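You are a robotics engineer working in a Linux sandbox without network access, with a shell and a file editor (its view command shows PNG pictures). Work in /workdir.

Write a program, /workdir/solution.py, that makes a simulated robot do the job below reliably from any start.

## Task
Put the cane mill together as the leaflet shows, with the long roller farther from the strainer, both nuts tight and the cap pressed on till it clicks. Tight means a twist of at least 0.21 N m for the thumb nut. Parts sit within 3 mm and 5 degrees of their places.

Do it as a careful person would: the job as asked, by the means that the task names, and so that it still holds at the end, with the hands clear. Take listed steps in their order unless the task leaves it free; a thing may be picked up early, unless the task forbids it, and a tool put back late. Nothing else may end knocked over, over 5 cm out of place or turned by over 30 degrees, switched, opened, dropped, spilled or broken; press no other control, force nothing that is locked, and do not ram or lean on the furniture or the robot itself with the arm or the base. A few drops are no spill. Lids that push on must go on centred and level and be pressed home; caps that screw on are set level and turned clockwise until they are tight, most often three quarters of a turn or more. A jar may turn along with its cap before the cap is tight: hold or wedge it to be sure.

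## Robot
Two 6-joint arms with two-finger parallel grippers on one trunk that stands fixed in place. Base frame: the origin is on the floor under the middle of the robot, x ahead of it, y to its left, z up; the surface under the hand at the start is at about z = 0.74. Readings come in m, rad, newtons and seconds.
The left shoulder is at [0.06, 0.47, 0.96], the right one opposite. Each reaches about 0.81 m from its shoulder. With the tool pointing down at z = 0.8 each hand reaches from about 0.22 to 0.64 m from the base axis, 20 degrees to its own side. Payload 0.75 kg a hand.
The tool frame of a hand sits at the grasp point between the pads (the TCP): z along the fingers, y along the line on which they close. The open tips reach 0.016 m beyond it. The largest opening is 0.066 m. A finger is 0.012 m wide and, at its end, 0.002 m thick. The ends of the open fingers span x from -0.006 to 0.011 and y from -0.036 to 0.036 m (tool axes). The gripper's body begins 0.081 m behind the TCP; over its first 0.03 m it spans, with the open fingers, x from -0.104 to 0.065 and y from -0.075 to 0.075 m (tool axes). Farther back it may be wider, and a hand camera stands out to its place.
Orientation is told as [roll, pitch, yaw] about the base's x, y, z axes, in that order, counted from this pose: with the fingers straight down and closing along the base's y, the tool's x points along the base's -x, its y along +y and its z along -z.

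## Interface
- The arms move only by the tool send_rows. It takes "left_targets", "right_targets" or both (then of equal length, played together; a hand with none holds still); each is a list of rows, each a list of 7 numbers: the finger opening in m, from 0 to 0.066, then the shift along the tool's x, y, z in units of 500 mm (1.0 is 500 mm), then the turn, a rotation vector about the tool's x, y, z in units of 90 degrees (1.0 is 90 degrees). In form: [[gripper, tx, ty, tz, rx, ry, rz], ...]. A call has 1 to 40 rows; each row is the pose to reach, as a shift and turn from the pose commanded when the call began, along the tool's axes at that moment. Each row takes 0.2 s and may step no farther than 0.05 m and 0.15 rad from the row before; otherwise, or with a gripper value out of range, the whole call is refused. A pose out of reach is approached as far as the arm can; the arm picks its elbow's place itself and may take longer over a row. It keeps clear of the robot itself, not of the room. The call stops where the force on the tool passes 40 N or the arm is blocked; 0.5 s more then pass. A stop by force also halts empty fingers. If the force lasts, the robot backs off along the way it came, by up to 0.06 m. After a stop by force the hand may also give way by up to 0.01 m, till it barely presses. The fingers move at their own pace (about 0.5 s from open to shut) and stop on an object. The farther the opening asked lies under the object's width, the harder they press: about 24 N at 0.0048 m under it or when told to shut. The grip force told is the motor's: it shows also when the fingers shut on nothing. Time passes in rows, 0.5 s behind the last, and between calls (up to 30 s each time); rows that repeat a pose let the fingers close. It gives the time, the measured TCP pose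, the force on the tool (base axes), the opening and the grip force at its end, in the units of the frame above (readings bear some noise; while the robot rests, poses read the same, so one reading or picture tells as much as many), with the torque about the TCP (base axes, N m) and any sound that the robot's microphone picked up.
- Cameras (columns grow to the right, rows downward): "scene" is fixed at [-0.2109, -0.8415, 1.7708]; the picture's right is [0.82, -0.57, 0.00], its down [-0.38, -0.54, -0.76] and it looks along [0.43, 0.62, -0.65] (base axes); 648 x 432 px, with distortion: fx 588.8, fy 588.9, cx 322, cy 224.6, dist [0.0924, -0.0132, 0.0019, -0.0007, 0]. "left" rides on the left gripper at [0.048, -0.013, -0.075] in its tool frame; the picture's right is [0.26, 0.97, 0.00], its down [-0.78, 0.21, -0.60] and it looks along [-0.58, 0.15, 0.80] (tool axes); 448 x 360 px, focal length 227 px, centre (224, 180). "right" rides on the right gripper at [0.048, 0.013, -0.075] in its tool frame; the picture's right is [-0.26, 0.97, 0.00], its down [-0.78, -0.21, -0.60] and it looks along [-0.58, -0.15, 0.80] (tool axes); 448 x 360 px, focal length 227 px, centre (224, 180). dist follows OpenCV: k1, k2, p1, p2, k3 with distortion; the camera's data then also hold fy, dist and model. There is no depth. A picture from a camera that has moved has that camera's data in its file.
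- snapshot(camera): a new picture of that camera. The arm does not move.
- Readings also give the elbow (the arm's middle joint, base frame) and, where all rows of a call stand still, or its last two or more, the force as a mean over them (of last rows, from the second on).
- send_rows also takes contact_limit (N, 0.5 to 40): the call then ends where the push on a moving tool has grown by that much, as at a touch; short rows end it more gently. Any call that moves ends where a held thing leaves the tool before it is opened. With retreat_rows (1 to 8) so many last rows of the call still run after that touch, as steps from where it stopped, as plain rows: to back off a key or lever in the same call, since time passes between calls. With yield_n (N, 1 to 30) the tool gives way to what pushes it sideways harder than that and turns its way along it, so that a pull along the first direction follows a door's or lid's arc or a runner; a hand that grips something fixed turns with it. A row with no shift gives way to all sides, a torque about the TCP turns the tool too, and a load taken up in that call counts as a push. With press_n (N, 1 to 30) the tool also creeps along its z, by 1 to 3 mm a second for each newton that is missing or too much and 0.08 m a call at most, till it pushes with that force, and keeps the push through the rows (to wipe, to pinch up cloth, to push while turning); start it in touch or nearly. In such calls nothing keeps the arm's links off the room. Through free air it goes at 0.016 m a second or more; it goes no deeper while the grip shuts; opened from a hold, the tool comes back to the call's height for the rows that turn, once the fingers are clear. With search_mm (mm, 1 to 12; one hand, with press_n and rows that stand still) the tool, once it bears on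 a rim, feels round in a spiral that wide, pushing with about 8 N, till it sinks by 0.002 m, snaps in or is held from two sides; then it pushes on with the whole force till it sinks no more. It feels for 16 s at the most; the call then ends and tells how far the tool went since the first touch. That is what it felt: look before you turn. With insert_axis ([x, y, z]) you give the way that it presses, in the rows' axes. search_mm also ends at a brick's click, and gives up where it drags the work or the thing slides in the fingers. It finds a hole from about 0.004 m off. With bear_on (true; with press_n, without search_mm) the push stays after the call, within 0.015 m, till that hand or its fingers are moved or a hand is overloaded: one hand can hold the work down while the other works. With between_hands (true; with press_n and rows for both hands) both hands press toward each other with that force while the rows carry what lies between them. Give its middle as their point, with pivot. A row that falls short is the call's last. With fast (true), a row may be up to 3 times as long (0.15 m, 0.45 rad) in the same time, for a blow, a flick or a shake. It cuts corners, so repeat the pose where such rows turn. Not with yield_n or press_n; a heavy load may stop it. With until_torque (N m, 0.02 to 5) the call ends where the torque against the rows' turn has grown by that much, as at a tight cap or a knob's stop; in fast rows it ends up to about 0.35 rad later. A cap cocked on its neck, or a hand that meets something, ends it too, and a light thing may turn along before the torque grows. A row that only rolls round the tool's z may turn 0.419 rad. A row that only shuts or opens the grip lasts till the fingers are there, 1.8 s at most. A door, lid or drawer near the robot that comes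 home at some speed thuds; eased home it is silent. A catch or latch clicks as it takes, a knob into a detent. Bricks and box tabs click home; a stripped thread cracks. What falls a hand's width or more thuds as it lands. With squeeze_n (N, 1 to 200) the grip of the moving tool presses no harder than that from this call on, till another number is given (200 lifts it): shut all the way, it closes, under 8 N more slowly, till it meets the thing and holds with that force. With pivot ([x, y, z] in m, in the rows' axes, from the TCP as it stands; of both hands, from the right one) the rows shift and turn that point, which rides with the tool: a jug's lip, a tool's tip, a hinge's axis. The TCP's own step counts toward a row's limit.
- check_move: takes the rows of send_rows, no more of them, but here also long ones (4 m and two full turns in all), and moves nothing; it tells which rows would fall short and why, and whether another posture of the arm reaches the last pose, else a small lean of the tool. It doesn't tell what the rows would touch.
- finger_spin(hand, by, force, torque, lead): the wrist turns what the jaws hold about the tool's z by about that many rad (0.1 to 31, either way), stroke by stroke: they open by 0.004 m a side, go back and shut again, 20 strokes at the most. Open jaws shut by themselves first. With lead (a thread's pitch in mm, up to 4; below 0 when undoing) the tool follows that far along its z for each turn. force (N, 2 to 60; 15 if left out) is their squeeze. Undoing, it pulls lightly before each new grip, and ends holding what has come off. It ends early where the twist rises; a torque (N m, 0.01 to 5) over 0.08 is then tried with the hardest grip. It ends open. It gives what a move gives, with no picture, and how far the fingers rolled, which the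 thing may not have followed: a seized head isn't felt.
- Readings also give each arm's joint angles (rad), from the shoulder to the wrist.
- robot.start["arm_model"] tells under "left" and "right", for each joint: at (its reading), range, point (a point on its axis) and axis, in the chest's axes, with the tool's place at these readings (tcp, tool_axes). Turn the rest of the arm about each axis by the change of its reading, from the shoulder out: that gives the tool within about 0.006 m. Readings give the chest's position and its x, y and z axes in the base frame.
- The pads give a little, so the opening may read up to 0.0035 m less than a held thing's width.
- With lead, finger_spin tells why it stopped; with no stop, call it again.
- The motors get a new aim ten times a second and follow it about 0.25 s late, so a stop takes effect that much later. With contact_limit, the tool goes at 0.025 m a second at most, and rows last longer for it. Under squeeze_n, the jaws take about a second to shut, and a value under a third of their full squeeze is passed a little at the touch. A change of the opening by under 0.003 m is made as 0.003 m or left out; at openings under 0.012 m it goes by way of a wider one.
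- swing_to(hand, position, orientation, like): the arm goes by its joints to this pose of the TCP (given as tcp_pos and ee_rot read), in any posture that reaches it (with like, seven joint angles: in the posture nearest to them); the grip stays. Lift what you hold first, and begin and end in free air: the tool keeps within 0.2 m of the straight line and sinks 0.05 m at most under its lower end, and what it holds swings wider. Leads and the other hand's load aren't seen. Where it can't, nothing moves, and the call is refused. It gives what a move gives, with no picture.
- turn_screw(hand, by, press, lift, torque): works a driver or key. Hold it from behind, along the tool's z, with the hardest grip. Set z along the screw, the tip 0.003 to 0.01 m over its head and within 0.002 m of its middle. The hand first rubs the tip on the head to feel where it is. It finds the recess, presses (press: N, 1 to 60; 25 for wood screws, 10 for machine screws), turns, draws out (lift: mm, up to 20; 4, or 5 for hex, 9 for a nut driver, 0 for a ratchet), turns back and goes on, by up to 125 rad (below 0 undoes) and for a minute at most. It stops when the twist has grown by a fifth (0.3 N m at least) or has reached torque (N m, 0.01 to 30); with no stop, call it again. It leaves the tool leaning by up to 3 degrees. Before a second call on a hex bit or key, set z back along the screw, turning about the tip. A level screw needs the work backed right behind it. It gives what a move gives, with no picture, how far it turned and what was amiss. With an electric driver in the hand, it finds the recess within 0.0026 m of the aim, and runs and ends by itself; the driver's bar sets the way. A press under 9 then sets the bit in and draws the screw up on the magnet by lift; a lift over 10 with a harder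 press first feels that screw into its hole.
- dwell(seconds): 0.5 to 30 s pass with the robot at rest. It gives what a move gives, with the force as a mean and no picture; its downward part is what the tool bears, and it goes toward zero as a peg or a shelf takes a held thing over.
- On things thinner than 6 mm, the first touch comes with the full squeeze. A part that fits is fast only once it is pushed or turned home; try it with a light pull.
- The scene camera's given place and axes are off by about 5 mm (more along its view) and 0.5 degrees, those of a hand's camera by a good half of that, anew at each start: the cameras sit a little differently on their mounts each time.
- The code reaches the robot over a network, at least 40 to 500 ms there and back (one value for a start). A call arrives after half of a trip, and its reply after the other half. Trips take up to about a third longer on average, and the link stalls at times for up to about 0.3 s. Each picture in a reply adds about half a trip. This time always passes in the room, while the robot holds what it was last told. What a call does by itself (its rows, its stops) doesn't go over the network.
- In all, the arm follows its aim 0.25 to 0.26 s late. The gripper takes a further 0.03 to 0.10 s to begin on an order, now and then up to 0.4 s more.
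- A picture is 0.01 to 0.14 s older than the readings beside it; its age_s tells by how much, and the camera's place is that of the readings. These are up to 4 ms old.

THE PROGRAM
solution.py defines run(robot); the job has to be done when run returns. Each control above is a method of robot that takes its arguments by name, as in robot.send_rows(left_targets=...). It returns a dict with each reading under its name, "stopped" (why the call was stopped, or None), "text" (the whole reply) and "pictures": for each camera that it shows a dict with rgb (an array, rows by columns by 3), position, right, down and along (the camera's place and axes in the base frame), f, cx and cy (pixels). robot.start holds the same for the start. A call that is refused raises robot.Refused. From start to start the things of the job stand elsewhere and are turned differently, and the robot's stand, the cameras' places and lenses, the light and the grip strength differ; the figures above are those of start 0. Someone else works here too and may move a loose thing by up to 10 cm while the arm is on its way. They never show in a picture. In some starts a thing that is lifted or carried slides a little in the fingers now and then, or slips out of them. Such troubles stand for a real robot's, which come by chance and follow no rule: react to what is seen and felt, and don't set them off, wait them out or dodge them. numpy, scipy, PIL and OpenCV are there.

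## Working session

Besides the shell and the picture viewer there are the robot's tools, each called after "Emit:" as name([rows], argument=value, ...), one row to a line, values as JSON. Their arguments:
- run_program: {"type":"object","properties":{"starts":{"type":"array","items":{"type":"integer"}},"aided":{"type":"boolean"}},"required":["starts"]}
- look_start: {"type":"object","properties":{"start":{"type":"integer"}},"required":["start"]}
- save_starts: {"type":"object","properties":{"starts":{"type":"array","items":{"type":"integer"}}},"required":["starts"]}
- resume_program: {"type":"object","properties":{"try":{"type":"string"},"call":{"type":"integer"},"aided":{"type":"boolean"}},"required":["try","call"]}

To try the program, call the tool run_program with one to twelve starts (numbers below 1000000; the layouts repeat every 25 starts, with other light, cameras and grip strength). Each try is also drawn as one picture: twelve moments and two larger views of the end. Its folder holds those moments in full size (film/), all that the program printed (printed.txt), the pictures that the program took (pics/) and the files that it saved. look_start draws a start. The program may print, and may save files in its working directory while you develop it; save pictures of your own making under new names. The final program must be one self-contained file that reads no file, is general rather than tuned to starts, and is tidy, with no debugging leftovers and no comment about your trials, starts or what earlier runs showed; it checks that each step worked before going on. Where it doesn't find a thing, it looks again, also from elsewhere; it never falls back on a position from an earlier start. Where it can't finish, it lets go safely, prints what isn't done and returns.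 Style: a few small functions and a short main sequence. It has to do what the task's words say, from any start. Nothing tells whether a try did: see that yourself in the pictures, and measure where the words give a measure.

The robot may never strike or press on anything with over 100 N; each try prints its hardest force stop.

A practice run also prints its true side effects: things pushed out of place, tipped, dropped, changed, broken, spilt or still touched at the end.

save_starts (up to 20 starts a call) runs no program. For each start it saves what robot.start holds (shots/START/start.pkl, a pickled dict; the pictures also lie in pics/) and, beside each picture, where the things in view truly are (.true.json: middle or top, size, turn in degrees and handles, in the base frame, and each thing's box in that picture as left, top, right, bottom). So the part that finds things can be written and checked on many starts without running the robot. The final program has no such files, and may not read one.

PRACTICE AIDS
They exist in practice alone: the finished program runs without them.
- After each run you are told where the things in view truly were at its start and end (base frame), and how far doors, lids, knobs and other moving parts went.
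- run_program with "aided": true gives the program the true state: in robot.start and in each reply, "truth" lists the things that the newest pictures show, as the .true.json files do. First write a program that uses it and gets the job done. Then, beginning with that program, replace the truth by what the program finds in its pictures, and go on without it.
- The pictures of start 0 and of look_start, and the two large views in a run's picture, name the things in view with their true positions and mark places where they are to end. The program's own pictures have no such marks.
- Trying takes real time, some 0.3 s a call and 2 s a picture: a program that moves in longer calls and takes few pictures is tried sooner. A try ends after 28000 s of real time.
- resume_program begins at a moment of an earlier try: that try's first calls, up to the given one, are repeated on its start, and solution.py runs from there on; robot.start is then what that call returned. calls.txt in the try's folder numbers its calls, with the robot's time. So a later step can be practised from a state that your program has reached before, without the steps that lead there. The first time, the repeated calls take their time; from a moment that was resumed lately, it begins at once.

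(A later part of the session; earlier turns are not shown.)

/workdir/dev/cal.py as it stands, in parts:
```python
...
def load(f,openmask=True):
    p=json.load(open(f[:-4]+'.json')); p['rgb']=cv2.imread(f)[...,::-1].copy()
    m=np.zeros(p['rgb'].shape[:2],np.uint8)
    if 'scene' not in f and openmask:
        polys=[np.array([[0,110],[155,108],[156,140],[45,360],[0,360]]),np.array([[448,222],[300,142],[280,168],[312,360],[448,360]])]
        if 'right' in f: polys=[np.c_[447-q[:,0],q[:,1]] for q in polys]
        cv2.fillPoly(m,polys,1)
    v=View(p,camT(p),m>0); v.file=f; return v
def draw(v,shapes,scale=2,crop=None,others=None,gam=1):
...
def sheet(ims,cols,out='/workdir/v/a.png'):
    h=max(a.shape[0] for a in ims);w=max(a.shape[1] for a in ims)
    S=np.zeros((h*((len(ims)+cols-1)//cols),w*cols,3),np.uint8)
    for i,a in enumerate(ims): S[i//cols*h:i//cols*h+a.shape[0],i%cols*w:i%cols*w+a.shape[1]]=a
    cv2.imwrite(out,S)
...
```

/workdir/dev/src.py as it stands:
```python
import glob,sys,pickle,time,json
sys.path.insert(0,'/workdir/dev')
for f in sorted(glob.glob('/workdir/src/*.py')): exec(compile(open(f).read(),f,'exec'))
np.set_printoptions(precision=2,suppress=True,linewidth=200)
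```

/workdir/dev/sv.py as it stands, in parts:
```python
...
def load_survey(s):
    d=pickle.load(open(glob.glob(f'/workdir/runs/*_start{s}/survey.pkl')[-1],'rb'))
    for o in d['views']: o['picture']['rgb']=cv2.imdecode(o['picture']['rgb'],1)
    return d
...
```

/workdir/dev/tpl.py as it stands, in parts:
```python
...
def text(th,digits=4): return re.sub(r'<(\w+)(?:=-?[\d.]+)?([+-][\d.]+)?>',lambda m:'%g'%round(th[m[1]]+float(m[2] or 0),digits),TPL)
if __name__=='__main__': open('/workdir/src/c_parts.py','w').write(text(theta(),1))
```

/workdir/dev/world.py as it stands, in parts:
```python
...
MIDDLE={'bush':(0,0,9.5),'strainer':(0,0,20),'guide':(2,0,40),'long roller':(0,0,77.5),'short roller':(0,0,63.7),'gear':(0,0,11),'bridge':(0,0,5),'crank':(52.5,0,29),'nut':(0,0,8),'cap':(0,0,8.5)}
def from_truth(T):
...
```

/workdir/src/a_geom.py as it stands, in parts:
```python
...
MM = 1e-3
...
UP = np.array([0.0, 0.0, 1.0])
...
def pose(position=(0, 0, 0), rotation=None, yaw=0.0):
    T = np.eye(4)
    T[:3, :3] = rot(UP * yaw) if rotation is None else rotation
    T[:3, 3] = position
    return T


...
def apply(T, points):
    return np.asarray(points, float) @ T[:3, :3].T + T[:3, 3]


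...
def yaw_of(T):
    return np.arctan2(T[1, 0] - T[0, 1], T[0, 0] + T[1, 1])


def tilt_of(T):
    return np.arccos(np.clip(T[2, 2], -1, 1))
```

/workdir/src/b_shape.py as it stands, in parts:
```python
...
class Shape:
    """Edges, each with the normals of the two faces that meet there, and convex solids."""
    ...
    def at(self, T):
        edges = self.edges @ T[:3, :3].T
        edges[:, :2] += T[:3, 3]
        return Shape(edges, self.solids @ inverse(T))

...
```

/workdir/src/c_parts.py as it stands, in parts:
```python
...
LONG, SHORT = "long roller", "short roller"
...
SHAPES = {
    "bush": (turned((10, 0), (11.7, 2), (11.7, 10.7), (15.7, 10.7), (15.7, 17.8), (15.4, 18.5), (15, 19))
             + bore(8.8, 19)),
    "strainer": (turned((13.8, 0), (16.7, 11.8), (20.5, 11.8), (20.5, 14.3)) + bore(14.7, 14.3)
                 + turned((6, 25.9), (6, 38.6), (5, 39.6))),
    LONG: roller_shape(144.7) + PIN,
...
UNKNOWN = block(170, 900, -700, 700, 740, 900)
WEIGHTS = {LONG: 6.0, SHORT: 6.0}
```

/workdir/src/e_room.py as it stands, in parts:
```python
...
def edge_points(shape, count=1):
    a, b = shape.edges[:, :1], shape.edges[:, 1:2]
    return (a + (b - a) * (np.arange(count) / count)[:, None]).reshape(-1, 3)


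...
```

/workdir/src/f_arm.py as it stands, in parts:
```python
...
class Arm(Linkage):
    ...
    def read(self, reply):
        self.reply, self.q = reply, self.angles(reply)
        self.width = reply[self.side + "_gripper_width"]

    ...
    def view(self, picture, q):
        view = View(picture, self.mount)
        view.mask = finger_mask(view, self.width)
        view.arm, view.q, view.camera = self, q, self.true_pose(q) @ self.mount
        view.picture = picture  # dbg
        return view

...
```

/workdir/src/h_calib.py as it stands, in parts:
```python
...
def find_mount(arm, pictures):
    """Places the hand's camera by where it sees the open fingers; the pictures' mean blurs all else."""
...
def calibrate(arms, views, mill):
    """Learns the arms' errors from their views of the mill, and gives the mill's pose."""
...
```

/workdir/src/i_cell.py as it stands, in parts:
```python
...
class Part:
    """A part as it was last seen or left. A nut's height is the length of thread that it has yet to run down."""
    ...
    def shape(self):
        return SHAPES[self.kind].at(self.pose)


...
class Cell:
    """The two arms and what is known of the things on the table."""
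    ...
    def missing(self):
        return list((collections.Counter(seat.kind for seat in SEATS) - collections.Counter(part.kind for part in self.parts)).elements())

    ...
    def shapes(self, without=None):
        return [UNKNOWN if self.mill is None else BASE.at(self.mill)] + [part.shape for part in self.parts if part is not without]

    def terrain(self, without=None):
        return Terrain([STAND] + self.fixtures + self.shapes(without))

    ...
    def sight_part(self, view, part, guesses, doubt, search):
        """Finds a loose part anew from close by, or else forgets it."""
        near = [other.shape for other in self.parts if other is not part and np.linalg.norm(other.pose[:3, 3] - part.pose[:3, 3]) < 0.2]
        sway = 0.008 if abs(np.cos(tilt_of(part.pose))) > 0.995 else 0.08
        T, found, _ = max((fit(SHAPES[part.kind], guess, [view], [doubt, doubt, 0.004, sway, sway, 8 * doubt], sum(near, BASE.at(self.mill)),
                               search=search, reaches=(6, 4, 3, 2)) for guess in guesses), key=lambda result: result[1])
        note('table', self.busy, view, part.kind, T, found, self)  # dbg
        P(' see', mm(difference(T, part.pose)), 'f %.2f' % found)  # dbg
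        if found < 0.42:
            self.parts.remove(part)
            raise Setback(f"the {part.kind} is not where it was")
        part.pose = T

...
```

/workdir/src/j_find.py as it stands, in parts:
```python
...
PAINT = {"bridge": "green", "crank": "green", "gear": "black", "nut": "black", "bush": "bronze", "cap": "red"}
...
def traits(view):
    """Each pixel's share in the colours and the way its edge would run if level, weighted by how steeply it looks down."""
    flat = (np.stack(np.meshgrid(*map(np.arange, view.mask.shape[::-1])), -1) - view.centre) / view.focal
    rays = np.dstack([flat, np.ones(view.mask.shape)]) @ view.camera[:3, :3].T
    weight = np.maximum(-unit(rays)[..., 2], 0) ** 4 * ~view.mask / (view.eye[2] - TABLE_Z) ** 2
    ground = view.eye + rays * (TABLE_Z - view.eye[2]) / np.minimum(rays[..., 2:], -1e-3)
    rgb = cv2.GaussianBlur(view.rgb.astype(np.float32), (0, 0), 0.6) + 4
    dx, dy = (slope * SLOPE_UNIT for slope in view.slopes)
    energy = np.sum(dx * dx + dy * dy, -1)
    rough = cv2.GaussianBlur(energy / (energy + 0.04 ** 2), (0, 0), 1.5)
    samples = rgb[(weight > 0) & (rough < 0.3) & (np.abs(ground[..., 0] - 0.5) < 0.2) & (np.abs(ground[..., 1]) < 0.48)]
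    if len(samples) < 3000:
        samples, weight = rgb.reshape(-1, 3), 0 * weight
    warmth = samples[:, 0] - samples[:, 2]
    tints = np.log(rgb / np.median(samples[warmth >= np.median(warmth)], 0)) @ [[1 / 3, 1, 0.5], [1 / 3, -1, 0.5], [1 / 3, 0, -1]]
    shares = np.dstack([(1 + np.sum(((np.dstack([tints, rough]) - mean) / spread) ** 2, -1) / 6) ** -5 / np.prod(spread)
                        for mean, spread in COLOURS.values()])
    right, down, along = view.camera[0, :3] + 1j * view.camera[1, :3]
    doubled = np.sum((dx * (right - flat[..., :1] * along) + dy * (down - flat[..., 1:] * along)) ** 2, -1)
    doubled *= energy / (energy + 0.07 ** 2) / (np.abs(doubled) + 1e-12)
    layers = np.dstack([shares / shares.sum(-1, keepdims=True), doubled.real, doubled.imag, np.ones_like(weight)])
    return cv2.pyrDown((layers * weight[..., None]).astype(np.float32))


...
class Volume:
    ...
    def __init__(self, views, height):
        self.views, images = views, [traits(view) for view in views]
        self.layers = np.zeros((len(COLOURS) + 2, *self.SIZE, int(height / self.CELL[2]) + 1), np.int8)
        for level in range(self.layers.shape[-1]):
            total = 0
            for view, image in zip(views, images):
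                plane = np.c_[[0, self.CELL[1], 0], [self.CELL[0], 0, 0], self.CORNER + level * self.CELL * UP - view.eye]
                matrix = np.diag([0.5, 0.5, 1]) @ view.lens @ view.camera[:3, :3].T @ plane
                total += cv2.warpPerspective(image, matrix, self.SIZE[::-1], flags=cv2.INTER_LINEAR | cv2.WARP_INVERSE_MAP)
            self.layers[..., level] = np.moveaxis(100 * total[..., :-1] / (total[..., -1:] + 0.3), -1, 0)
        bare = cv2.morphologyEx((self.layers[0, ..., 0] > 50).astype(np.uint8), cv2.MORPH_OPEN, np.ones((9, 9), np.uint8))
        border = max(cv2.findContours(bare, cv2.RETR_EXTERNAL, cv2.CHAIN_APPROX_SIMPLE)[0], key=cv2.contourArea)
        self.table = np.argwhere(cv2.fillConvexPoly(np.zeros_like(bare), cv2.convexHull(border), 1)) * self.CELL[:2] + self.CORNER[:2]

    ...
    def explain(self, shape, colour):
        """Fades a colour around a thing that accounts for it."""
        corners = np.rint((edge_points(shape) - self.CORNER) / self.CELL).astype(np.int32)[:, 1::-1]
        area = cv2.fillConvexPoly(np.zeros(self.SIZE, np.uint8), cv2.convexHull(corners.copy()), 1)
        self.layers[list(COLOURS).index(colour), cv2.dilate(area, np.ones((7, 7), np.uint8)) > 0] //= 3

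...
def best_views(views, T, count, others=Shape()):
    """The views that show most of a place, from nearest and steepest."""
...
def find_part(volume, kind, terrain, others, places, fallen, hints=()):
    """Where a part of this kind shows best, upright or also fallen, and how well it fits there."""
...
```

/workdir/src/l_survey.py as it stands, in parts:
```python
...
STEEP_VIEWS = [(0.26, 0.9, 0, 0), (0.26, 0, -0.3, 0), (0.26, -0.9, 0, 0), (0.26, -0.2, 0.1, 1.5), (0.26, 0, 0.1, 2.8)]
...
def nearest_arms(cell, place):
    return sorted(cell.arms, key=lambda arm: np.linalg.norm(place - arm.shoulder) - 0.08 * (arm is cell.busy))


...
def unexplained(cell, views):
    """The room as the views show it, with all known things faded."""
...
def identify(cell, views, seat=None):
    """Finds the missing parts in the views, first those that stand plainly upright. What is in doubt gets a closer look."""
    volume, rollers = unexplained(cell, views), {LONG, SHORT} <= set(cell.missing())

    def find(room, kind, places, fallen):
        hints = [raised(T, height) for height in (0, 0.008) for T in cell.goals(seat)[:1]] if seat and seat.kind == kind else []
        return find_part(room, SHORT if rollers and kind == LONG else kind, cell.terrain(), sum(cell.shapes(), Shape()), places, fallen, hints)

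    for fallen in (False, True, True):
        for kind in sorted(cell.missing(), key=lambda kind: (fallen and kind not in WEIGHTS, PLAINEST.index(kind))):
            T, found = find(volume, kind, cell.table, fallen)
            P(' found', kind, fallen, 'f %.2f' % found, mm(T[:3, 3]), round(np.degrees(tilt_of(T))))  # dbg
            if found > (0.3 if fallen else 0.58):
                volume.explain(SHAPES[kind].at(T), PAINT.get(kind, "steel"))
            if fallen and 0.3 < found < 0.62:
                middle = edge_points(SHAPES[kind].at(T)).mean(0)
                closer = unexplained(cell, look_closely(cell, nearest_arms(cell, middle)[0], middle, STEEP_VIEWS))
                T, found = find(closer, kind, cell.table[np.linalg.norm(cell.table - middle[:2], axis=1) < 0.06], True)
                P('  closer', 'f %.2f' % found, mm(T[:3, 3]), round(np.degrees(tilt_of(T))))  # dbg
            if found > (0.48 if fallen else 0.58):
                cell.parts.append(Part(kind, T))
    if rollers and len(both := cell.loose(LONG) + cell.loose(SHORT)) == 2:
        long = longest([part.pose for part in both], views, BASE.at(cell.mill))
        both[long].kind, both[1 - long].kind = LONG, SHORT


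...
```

```bash
cd /workdir && cat > dev/t5.py <<'EOF'
exec(open('/workdir/dev/sv.py').read())
import resource
def P(*a):
    if VERB: print('   ',*a)
def mm(d): return np.round(np.asarray(d) * 1e3, 1)
def note(*a): pass
def truth(*a): pass
VERB='-v' in sys.argv
class R0: pass
for s in map(int,[a for a in sys.argv[1:] if a[0]!='-']):
    d=load_survey(s); r=R0(); r.start=d['start']; cell=Cell(r); t0=time.process_time(); rounds=[]; close=[]
    for a in cell.arms:
        mine=[o for o in d['views'] if o['side']==a.side]; f=find_mount(a,[o['picture'] for o in mine if o['what']!='mill'])
        rounds.append([a.view(o['picture'],o['q']) for o in mine if o['what']!='mill']); close+=[a.view(o['picture'],o['q']) for o in mine if o['what']=='mill'][1:]
    tm,parts,_=from_truth(d['truth'])
    sights=list(map(find_mill,rounds)); mill,found=max(sights,key=lambda s:s[1]); t1=time.process_time()
    views=sum(rounds,[])+close; cell.mill=calibrate(cell.arms,views,mill); t2=time.process_time()
    closer=[]
    def look_closely(cell,arm,middle,ch): closer.append(mm(middle)); return best_views(views,pose(middle),5)
    identify(cell,views); t3=time.process_time()
    def err(p):
        return min((np.linalg.norm(apply(p.pose,np.array(MIDDLE[kk])*MM)-t['centre']) for kk,_,t in parts if kk==p.kind),default=9)*1e3
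    print('##',s,'sights',[(mm(T[:2,3]-tm[:2,3]).tolist(),round(f,2)) for T,f in sights],'cal',mm(cell.mill[:2,3]-tm[:2,3]),mm(yaw_of(cell.mill)),'fix',len(cell.fixtures),'missing',cell.missing(),'closer',len(closer),
      't %.0f %.0f %.0f'%(t1-t0,t2-t1,t3-t2),'MB',resource.getrusage(0).ru_maxrss//1024)
    print('   ',' '.join('%s:%.0f%s'%(p.kind[:3],err(p),'(t%.0f)'%np.degrees(tilt_of(p.pose)) if tilt_of(p.pose)>.05 else '') for p in cell.parts),flush=True)
    pickle.dump((cell.mill,[(p.kind,p.pose) for p in cell.parts],[(f.edges,f.solids) for f in cell.fixtures],cell.table,[a.errors for a in cell.arms]),open(f'/tmp/world{s}.pkl','wb'))
EOF
export OMP_NUM_THREADS=1 OPENBLAS_NUM_THREADS=1; (python dev/t5.py 0 -v > /tmp/a.txt 2>&1 &  python dev/t5.py 12 -v > /tmp/b.txt 2>&1; wait); cat /tmp/a.txt /tmp/b.txt
```

```text
    calib 24 rms [2.8 1.7] [473.   -2.9]
    calib 24 rms [2.4 1.3] [472.6  -3.1]
    calib 24 rms [2.3 1.3] [472.6  -3.1]
     found bridge False f 0.77 [451.5 291.4 741.5] 0
     found crank False f 0.74 [ 440.7 -388.4  737.9] 0
     found gear False f 0.66 [ 473.6 -223.   738.1] 0
     found gear False f 0.58 [ 312.1 -313.1  739.2] 0
     found bush False f 0.78 [ 315.4 -171.5  739.4] 0
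     found bush False f 0.78 [263.6 180.1 740.8] 0
     found bush False f 0.75 [312.3  97.3 740.2] 0
     found bush False f 0.71 [283.8 365.6 741.5] 0
     found cap False f 0.82 [ 481.3 -306.5  739. ] 0
     found strainer False f 0.28 [690.4  -5.3 758.9] 0
     found short roller False f 0.53 [368.7 446.1 740.4] 0
     found long roller False f 0.53 [368.7 446.1 740.4] 0
     found guide False f 0.62 [264.4 -49.6 740.5] 0
     found nut False f 0.79 [353.8 246.7 740.3] 0
     found nut False f 0.77 [600.9  -9.4 738. ] 0
     found short roller True f 0.53 [368.7 446.1 740.4] 0
      closer f 0.53 [368.7 446.1 740.4] 0
     found long roller True f 0.54 [481.9 462.9 740.5] 0
      closer f 0.56 [481.8 462.3 741. ] 0
     found strainer True f 0.56 [605.6  98.1 740.5] 0
      closer f 0.37 [604.7  98.1 742. ] 19
     found strainer True f 0.33 [486.4 315.8 772. ] 97
      closer f 0.33 [486.4 315.8 772. ] 97
## 0 sights [([1.6, 10.9], np.float64(0.62)), ([11.4, -7.9], np.float64(0.69))] cal [ 2.6 -3.1] -8.0 fix 2 missing ['strainer'] closer 4 t 5 6 30 MB 364
    bri:6 cra:4 gea:4 gea:1 bus:2 bus:4 bus:4 bus:5 cap:3 gui:3 nut:4 nut:5 lon:5 sho:7
    calib 22 rms [4.1 2.3] [424.4   1.8]
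    calib 22 rms [2.1 2.4] [425.3   2. ]
    calib 22 rms [1.6 2. ] [425.2   2.4]
     found bridge False f 0.57 [369.8 277.9 739.5] 0
     found crank False f 0.47 [534.8 -36.7 739.1] 0
     found gear False f 0.65 [ 385.6 -170.5  739.4] 0
     found gear False f 0.57 [ 275.8 -305.6  741.5] 0
     found bush False f 0.82 [ 288.4 -183.6  740. ] 0
     found bush False f 0.74 [282.7 108.9 738.7] 0
     found bush False f 0.67 [286.5 435.7 739.6] 0
     found bush False f 0.67 [292.9 303.2 738.6] 0
     found cap False f 0.89 [239.6 -75.6 739.6] 0
     found strainer False f 0.80 [251.8   8.  739.9] 0
     found short roller False f 0.61 [676.5 146.5 739.2] 0
     found long roller False f 0.27 [375.6 210.1 737.7] 0
     found guide False f 0.62 [639.1  53.  741.1] 0
     found nut False f 0.66 [ 401.4 -288.8  739.9] 0
     found nut False f 0.65 [289.  365.6 737.5] 0
     found long roller True f 0.62 [425.4 215.3 773.6] 90
      closer f 0.59 [425.3 215.7 773.4] 89
     found bridge True f 0.65 [369.8 277.9 739.4] 0
     found crank True f 0.69 [ 529.1 -141.   740.6] 0
     found gear True f 0.57 [ 275.8 -305.6  741.5] 0
      closer f 0.57 [ 275.8 -305.6  741.5] 0
## 12 sights [([-11.2, -2.0], np.float64(0.74)), ([-1.5, -13.0], np.float64(0.74))] cal [5.2 2.4] 0.4 fix 2 missing [] closer 2 t 5 6 28 MB 371
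    gea:6 bus:6 bus:5 bus:5 bus:5 cap:5 str:5 lon:6 gui:5 nut:8 nut:6 sho:6(t89) bri:6 cra:6 gea:6
```

```bash
cd /workdir && free -m; export OMP_NUM_THREADS=1 OPENBLAS_NUM_THREADS=1; (python dev/t5.py 1 2 3 4 5 -v > /tmp/a.txt 2>&1 &  python dev/t5.py 11 18 19 21 24 -v > /tmp/b.txt 2>&1; wait); cat /tmp/a.txt /tmp/b.txt | grep -v "calib\|False f 0.[6-9]" | sed 's/np.float64//g'
```

```text
               total        used        free      shared  buff/cache   available
Mem:            3984         360        3547          13         300        3624
Swap:              0           0           0
     found gear False f 0.57 [ 662.5 -148.3  740.4] 0
     found gear False f 0.57 [ 662.5 -148.3  740.4] 0
     found long roller False f 0.55 [417.8 302.6 738.4] 0
     found long roller True f 0.55 [417.8 302.6 738.4] 0
      closer f 0.55 [417.8 302.6 738.4] 0
     found gear True f 0.57 [ 662.5 -148.3  740.4] 0
      closer f 0.55 [ 663.4 -148.2  739.3] 0
     found gear True f 0.50 [ 658.3 -275.1  739.7] 0
      closer f 0.50 [ 658.3 -275.1  739.7] 0
## 1 sights [([-18.4, 6.0], (0.75)), ([14.1, 10.0], (0.73))] cal [ 1.8 -4.6] -11.5 fix 2 missing [] closer 3 t 5 6 24 MB 364
    bri:9 cra:3 bus:4 bus:3 bus:5 bus:2 cap:5 str:3 sho:6 gui:4 nut:7 nut:5 lon:7 gea:6 gea:5
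     found gear False f 0.58 [ 671.4 -212.2  741.4] 0
     found guide False f 0.59 [378.7  57.2 739.9] 0
## 2 sights [([-14.6, -15.8], (0.75)), ([-6.8, -17.9], (0.71))] cal [2.7 9.9] 16.1 fix 2 missing [] closer 0 t 5 6 11 MB 364
    bri:9 cra:15 gea:13 gea:14 bus:8 bus:8 bus:10 bus:12 cap:11 str:13 sho:13 lon:10 gui:8 nut:7 nut:10
     found gear False f 0.50 [ 637.1 -376.1  740.6] 0
     found gear False f 0.50 [ 637.1 -376.1  740.6] 0
     found long roller False f 0.58 [681.2 228.3 738.2] 0
     found guide False f 0.56 [332.1  24.8 739.3] 1
     found gear True f 0.50 [ 637.1 -376.1  740.6] 0
      closer f 0.50 [ 637.1 -376.1  740.6] 0
     found gear True f 0.50 [ 329.5 -199.6  740.5] 0
      closer f 0.50 [ 329.5 -199.6  740.5] 0
     found guide True f 0.56 [332.1  24.8 739.3] 1
      closer f 0.56 [332.1  24.8 739.3] 1
## 3 sights [([24.8, -13.0], (0.75)), ([1.4, -7.9], (0.66))] cal [-3.4  4.8] 10.6 fix 2 missing [] closer 3 t 5 6 32 MB 416
    bri:8 cra:5 bus:4 bus:7 bus:5 bus:3 cap:7 str:7 sho:9 lon:10 nut:9 nut:4 gea:7 gea:3 gui:5
## 4 sights [([-4.5, 1.6], (0.67)), ([-3.2, -2.4], (0.72))] cal [1.7 1.1] 2.1 fix 2 missing [] closer 0 t 5 6 10 MB 416
    bri:3 cra:3 gea:3 gea:2 bus:3 bus:2 bus:3 bus:3 cap:3 str:2 sho:2 lon:3 gui:1 nut:2 nut:4
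     found long roller False f 0.23 [ 606.6 -495.   761.9] 0
     found long roller True f 0.54 [553.4 196.4 764.1] 90
      closer f 0.54 [553.4 196.4 764.1] 90
## 5 sights [([-7.4, -0.3], (0.71)), ([2.0, -5.8], (0.77))] cal [-1.  -0.5] -5.3 fix 2 missing [] closer 1 t 5 5 17 MB 416
    bri:1 cra:3 gea:2 gea:4 bus:2 bus:0 bus:1 bus:1 cap:1 str:2 lon:1 gui:1 nut:2 nut:1 sho:1(t90)
     found long roller False f 0.25 [ 726.4 -409.9  756.4] 0
     found long roller True f 0.67 [554.9 110.4 752.6] 65
## 11 sights [([14.6, -9.8], (0.7)), ([1.3, 8.8], (0.74))] cal [-5.9 -0.6] -2.9 fix 2 missing [] closer 0 t 5 7 14 MB 322
    bri:6 cra:6 gea:6 gea:7 bus:6 bus:6 bus:6 bus:6 cap:6 str:6 sho:7 gui:6 nut:7 nut:5 lon:6(t65)
     found gear False f 0.58 [ 546.8 -331.7  740.3] 0
     found short roller False f 0.21 [ 638.6 -428.5  761. ] 0
     found long roller False f 0.21 [ 638.6 -428.5  761. ] 0
     found guide False f 0.55 [ 587.  -178.8  741. ] 0
     found short roller True f 0.64 [583.7 100.8 762.4] 89
     found long roller True f 0.39 [529.7 316.3 759.4] 89
      closer f 0.40 [528.3 315.5 760.3] 90
     found guide True f 0.55 [ 587.  -178.8  741. ] 0
      closer f 0.55 [ 586.9 -178.8  741. ] 0
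     found long roller True f 0.25 [ 651.3 -376.5  787.8] 96
## 18 sights [([5.7, -3.8], (0.71)), ([30.5, -5.8], (0.62))] cal [-0.1  2.2] -0.2 fix 2 missing ['long roller'] closer 2 t 4 6 36 MB 401
    bri:3 cra:1 gea:2 gea:2 bus:3 bus:2 bus:2 bus:2 cap:2 str:3 nut:3 nut:2 sho:3(t89) gui:2
     found gear False f 0.51 [ 677.6 -339.6  738.6] 0
     found short roller False f 0.59 [493.1 242.5 741. ] 0
     found gear True f 0.51 [ 677.6 -339.6  738.6] 0
      closer f 0.51 [ 677.6 -339.6  738.6] 0
## 19 sights [([-24.8, 242.4], (0.32)), ([5.7, 21.6], (0.65))] cal [-1.5 -5. ] -5.6 fix 2 missing [] closer 1 t 4 5 14 MB 401
    bri:5 cra:6 gea:6 bus:4 bus:6 bus:7 bus:4 cap:5 str:4 lon:5 sho:6 gui:4 nut:5 nut:5 gea:7
     found gear False f 0.52 [ 438.8 -346.7  741.4] 0
     found gear False f 0.52 [ 438.8 -346.7  741.4] 0
     found short roller False f 0.53 [396.3 252.5 738. ] 0
     found long roller False f 0.53 [396.3 252.5 738. ] 0
     found guide False f 0.54 [366.2 143.5 738. ] 0
     found nut False f 0.58 [388.8 352.6 736. ] 0
     found short roller True f 0.53 [396.3 252.5 738. ] 0
      closer f 0.53 [396.3 252.5 738. ] 0
     found long roller True f 0.42 [580.5 259.4 763.3] 89
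      closer f 0.40 [580.3 259.3 763.9] 90
     found gear True f 0.52 [ 438.8 -346.7  741.4] 0
      closer f 0.54 [ 438.8 -346.7  741.3] 0
     found gear True f 0.51 [ 339.7 -348.9  742.3] 0
      closer f 0.51 [ 339.7 -348.9  742.3] 0
     found guide True f 0.54 [366.2 143.5 738. ] 0
      closer f 0.54 [366.2 143.5 738. ] 0
     found nut True f 0.77 [390.  353.6 758.1] 170
     found long roller True f 0.22 [ 707.5 -374.3  790.7] 90
## 21 sights [([-6.7, -12.4], (0.71)), ([14.8, 1.1], (0.62))] cal [-3.7  0.8] -2.5 fix 2 missing ['long roller'] closer 5 t 4 6 44 MB 408
    bri:4 cra:5 bus:4 bus:4 bus:6 bus:4 cap:5 str:4 nut:4 sho:4 gea:6 gea:6 gui:3 nut:3(t170)
     found strainer False f 0.31 [444.7 374.2 740. ] 0
     found long roller False f 0.23 [444.1 362.3 729.1] 1
     found long roller True f 0.63 [540.8 178.1 755.8] 70
     found strainer True f 0.67 [645.9 -96.2 740.3] 0
## 24 sights [([2.3, -13.2], (0.67)), ([-6.1, -14.0], (0.74))] cal [-0.5  2.6] 6.3 fix 2 missing [] closer 0 t 5 7 18 MB 408
    bri:4 cra:3 gea:4 gea:3 bus:3 bus:3 bus:4 bus:3 cap:5 sho:3 gui:5 nut:1 nut:2 lon:3(t70) str:4
```

```bash
cd /workdir && cat > dev/t6.py <<'EOF'
exec(open('/workdir/dev/sv.py').read())
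def P(*a): pass
def mm(d): return np.round(np.asarray(d) * 1e3, 1)
class R0: pass
def setup(s):
    d=load_survey(s); r=R0(); r.start=d['start']; cell=Cell(r); views=[]
    cell.mill,parts,fx,cell.table,errs=pickle.load(open(f'/tmp/world{s}.pkl','rb')); cell.fixtures=[Shape(*f) for f in fx]; cell.parts=[Part(*p) for p in parts]
    for a,e in zip(cell.arms,errs):
        a.errors=e; mine=[o for o in d['views'] if o['side']==a.side]; f=find_mount(a,[o['picture'] for o in mine if o['what']!='mill'])
        views+=[a.view(o['picture'],o['q']) for o in mine]
    for v in views: v.file='x'
    return d,cell,views
if __name__=='__main__':
  ims=[]
  for s in (18,21):
    d,cell,views=setup(s); print([(t['name'],t['centre'],t['yaw'],t.get('tilt')) for t in d['truth'] if 'roller' in t['name']])
    V=unexplained(cell,views); oth=sum(cell.shapes(),Shape())
    T,f=find_part(V,SHORT,cell.terrain(),oth,cell.table,True)
    print([(round(a,2),round(c,2),mm(b[:3,3]),b[:3,2].round(2)) for a,b,c in sorted(find_part.matches,key=lambda m:-m[0])[:4]])
    ims+=[draw(v,[SHAPES[SHORT].at(T)],2.,300,oth) for v in best_views(views,T@pose(UP*.06),5,oth)]
  sheet(ims,5)
EOF
python dev/t6.py
```

```text
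[('long roller', [0.535, 0.393, 0.764], 6.0, 90), ('short roller', [0.593, 0.035, 0.764], -172.0, 90), ('roller holder', [0.579, 0.205, 0.752], -83.0, 0)]
[(np.float64(0.25), np.float64(0.39), array([529.7, 316.3, 759.4]), array([-0.07,  1.  ,  0.01])), (np.float64(0.21), np.float64(0.34), array([517.9, 313. , 788.6]), array([ 0.04,  0.94, -0.34])), (np.float64(0.2), np.float64(0.33), array([525.3, 414.2, 759.4]), array([ 0.01, -1.  ,  0.02])), (np.float64(0.18), np.float64(0.32), array([534.3, 293.5, 760.9]), array([-0.17,  0.98,  0.02]))]
[('long roller', [0.511, 0.283, 0.764], -109.0, 90), ('short roller', [0.399, 0.251, 0.804], 104.0, 0), ('roller holder', [0.627, 0.176, 0.752], -106.0, 0)]
[(np.float64(0.27), np.float64(0.42), array([580.5, 259.4, 763.3]), array([-0.95,  0.32,  0.01])), (np.float64(0.21), np.float64(0.37), array([582.2, 268. , 759.6]), array([-0.97,  0.25,  0.06])), (np.float64(0.21), np.float64(0.36), array([487.1, 291.3, 762.7]), array([ 0.94, -0.33,  0.03])), (np.float64(0.19), np.float64(0.31), array([580.6, 258.1, 772.4]), array([-0.93,  0.33, -0.16]))]
```

View /workdir/v/a.png

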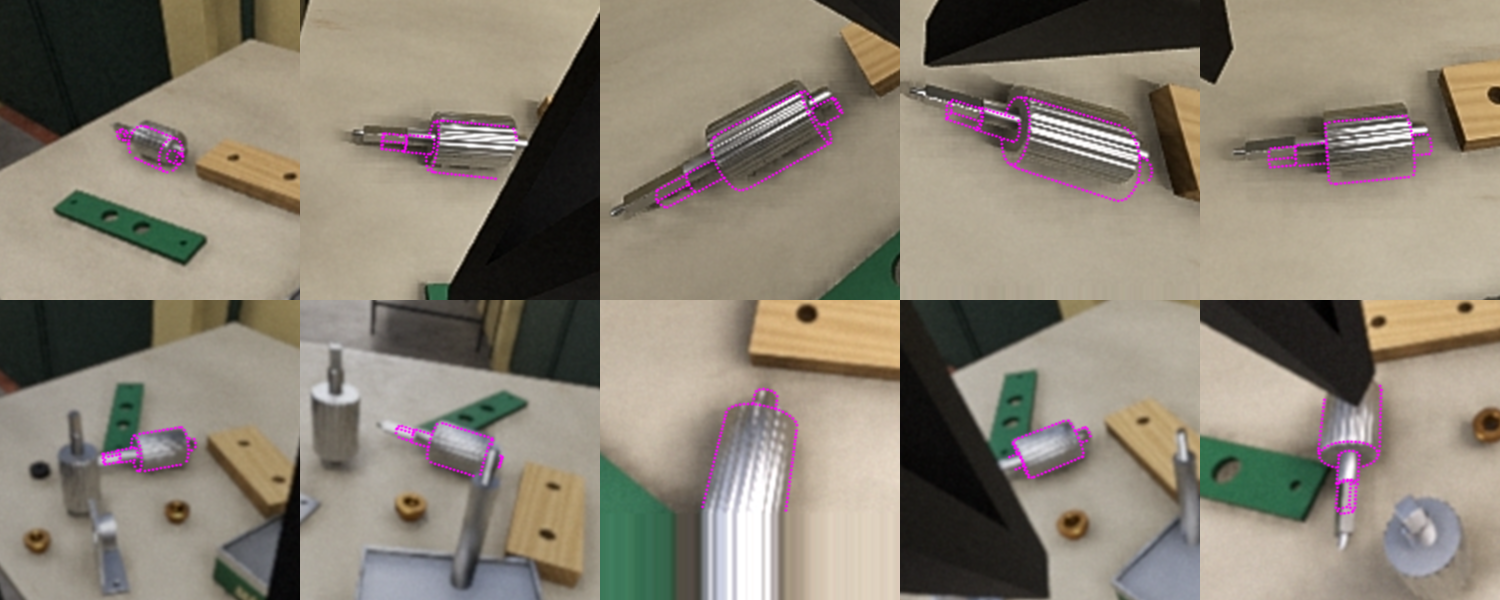

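```bash
cd /workdir && python - <<'EOF'
import re
def sub(f,a,b):
    s=open(f).read(); assert s.count(a)==1,(f,a,s.count(a)); open(f,'w').write(s.replace(a,b))
sub('src/l_survey.py','''    for fallen in (False, True, True):
        for kind in sorted''','''    for fallen, least in ((False, 0.58), (False, 0.48), (True, 0.48), (True, 0.48)):
        for kind in sorted''')
sub('src/l_survey.py','''            if found > (0.3 if fallen else 0.58):
                volume.explain(SHAPES[kind].at(T), PAINT.get(kind, "steel"))
            if fallen and 0.3 < found < 0.62:
                middle = edge_points(SHAPES[kind].at(T)).mean(0)
                closer = unexplained(cell, look_closely(cell, nearest_arms(cell, middle)[0], middle, STEEP_VIEWS))
''','''            if found > (0.3 if fallen else least):
                volume.explain(SHAPES[kind].at(T), PAINT.get(kind, "steel"))
            if fallen and 0.3 < found < 0.6:
                middle = edge_points(SHAPES[kind].at(T)).mean(0)
                closer = unexplained(cell, best_views(views, T, 3) + look_closely(cell, nearest_arms(cell, middle)[0], middle, STEEP_VIEWS))
''')
sub('src/l_survey.py','''            if found > (0.48 if fallen else 0.58):''','''            if found > least - FAINTNESS.get(kind, 0) * fallen:''')
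sub('src/i_cell.py','''        if found < 0.42:''','''        if found < 0.42 - FAINTNESS.get(part.kind, 0):''')
sub('src/c_parts.py','''WEIGHTS = {LONG: 6.0, SHORT: 6.0}''','''WEIGHTS = {LONG: 6.0, SHORT: 6.0}
# By how much less of its outline a part may show than others do.
FAINTNESS = {LONG: 0.12, SHORT: 0.12}''')
sub('src/j_find.py','''    flat = (np.stack(np.meshgrid(*map(np.arange, view.mask.shape[::-1])), -1) - view.centre) / view.focal
    rays = np.dstack([flat, np.ones(view.mask.shape)]) @ view.camera[:3, :3].T
''','''    flat = np.float32((np.stack(np.meshgrid(*map(np.arange, view.mask.shape[::-1])), -1) - view.centre) / view.focal)
    rays = np.float32(np.dstack([flat, np.ones(view.mask.shape)]) @ view.camera[:3, :3].T)
''')
sub('src/j_find.py','''    layers = np.dstack([shares / shares.sum(-1, keepdims=True), doubled.real, doubled.imag, np.ones_like(weight)])
    return cv2.pyrDown((layers * weight[..., None]).astype(np.float32))''','''    layers = np.concatenate([shares / shares.sum(-1, keepdims=True), np.dstack([doubled.real, doubled.imag, np.ones_like(weight)])], -1, dtype=np.float32)
    return cv2.pyrDown(layers * np.float32(500 * np.minimum(weight, 60))[..., None]).astype(np.int16)''')
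sub('src/j_find.py','''            total = 0
''','''            total = np.zeros((*self.SIZE, len(self.layers) + 1), np.float32)
''')
sub('src/j_find.py','''(total[..., -1:] + 0.3)''','''(total[..., -1:] + 150)''')
EOF
cat > dev/ed.py <<'EOF'
def sub(f,a,b):
    f='/workdir/src/'+f+'.py' if '/' not in f else f
    s=open(f).read(); assert s.count(a)==1,(f,a,s.count(a)); open(f,'w').write(s.replace(a,b))
EOF
export OMP_NUM_THREADS=1 OPENBLAS_NUM_THREADS=1; (python dev/t5.py 0 1 2 3 4 5 -v > /tmp/a.txt 2>&1 &  python dev/t5.py 11 12 18 19 21 24 -v > /tmp/b.txt 2>&1; wait); cat /tmp/a.txt /tmp/b.txt | grep -v "calib\|False f" | sed 's/np.float64//g'
```

```text
## 0 sights [([1.6, 10.9], (0.62)), ([11.5, -7.9], (0.7))] cal [ 2.5 -3.1] -8.0 fix 2 missing [] closer 0 t 5 6 12 MB 280
    bri:6 cra:4 gea:4 gea:1 bus:4 bus:2 bus:4 bus:5 cap:3 gui:3 nut:4 nut:5 str:5 lon:5 sho:7
## 1 sights [([-18.4, 6.0], (0.75)), ([14.1, 10.0], (0.73))] cal [ 1.8 -4.5] -11.5 fix 2 missing [] closer 0 t 5 6 12 MB 323
    bri:9 cra:3 bus:4 bus:3 bus:5 bus:2 cap:5 str:3 sho:6 gui:4 nut:7 nut:5 gea:6 gea:5 lon:7
## 2 sights [([-14.6, -15.8], (0.75)), ([-6.8, -17.9], (0.71))] cal [2.7 9.9] 16.1 fix 2 missing [] closer 0 t 5 6 11 MB 334
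    bri:9 cra:15 gea:13 gea:14 bus:8 bus:8 bus:10 bus:12 cap:11 str:13 sho:13 lon:10 gui:8 nut:7 nut:10
## 3 sights [([24.9, -13.0], (0.74)), ([1.4, -7.9], (0.66))] cal [-3.4  4.9] 10.8 fix 2 missing [] closer 0 t 5 6 13 MB 338
    bri:8 cra:5 bus:4 bus:7 bus:5 bus:3 cap:7 str:7 sho:9 lon:10 nut:9 nut:4 gea:7 gea:3 gui:5
## 4 sights [([-4.5, 1.7], (0.66)), ([-3.2, -2.4], (0.72))] cal [1.7 1.1] 2.1 fix 2 missing [] closer 0 t 5 6 11 MB 338
    bri:3 cra:3 gea:3 gea:2 bus:3 bus:2 bus:3 bus:3 cap:3 str:2 sho:2 lon:3 gui:1 nut:2 nut:4
     found long roller True f 0.54 [553.4 196.4 764.1] 90
      closer f 0.40 [554.7 206.2 766.1] 90
## 5 sights [([-7.4, -0.3], (0.71)), ([2.0, -5.8], (0.77))] cal [-1.  -0.5] -5.3 fix 2 missing [] closer 1 t 5 6 18 MB 365
    bri:1 cra:3 gea:2 gea:4 bus:2 bus:0 bus:1 bus:1 cap:1 str:2 lon:1 gui:1 nut:2 nut:1 sho:5(t90)
     found long roller True f 0.67 [554.9 110.5 752.6] 65
## 11 sights [([14.4, -9.5], (0.71)), ([1.4, 8.9], (0.74))] cal [-5.9 -0.6] -2.9 fix 2 missing [] closer 0 t 4 6 14 MB 281
    bri:6 cra:6 gea:6 gea:7 bus:6 bus:6 bus:6 bus:6 cap:6 str:6 sho:7 gui:6 nut:7 nut:5 lon:6(t65)
     found long roller True f 0.61 [425.6 215.2 773.7] 90
## 12 sights [([-11.2, -2.0], (0.74)), ([-1.5, -13.0], (0.74))] cal [5.2 2.4] 0.4 fix 2 missing [] closer 0 t 5 5 16 MB 343
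    gea:6 bus:6 bus:5 bus:5 bus:5 cap:5 str:5 lon:6 gui:5 nut:8 nut:6 bri:6 cra:6 gea:6 sho:7(t90)
     found short roller True f 0.64 [583.7 100.8 762.4] 89
     found long roller True f 0.39 [529.7 316.3 759.4] 89
      closer f 0.36 [530.2 316.5 758.4] 89
## 18 sights [([5.7, -3.8], (0.71)), ([30.5, -5.8], (0.62))] cal [-0.1  2.2] -0.2 fix 2 missing [] closer 1 t 5 5 22 MB 349
    bri:3 cra:1 gea:2 gea:2 bus:3 bus:2 bus:2 bus:2 cap:2 str:3 nut:3 nut:2 gui:2 sho:3(t89) lon:12(t89)
## 19 sights [([-24.8, 242.4], (0.32)), ([5.7, 21.6], (0.65))] cal [-1.5 -5. ] -5.6 fix 2 missing [] closer 0 t 4 6 12 MB 349
    bri:5 cra:6 gea:6 bus:4 bus:6 bus:7 bus:4 cap:5 str:4 lon:5 sho:6 gui:4 nut:5 nut:5 gea:7
     found long roller True f 0.42 [580.5 259.4 763.3] 89
      closer f 0.51 [580.9 259.2 763.1] 90
## 21 sights [([-6.7, -12.4], (0.71)), ([14.8, 1.1], (0.62))] cal [-3.7  0.8] -2.5 fix 2 missing [] closer 1 t 5 6 20 MB 355
    bri:4 cra:5 bus:4 bus:4 bus:6 bus:4 cap:5 str:4 nut:4 gea:6 gea:6 sho:4 gui:3 nut:5 lon:4(t90)
     found long roller True f 0.63 [540.8 178.1 755.8] 70
## 24 sights [([2.4, -13.3], (0.67)), ([-6.1, -14.0], (0.74))] cal [-0.5  2.6] 6.3 fix 2 missing [] closer 0 t 5 6 14 MB 368
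    bri:4 cra:3 gea:4 gea:3 bus:3 bus:3 bus:4 bus:3 cap:5 sho:3 gui:5 nut:1 nut:2 str:4 lon:3(t70)
```

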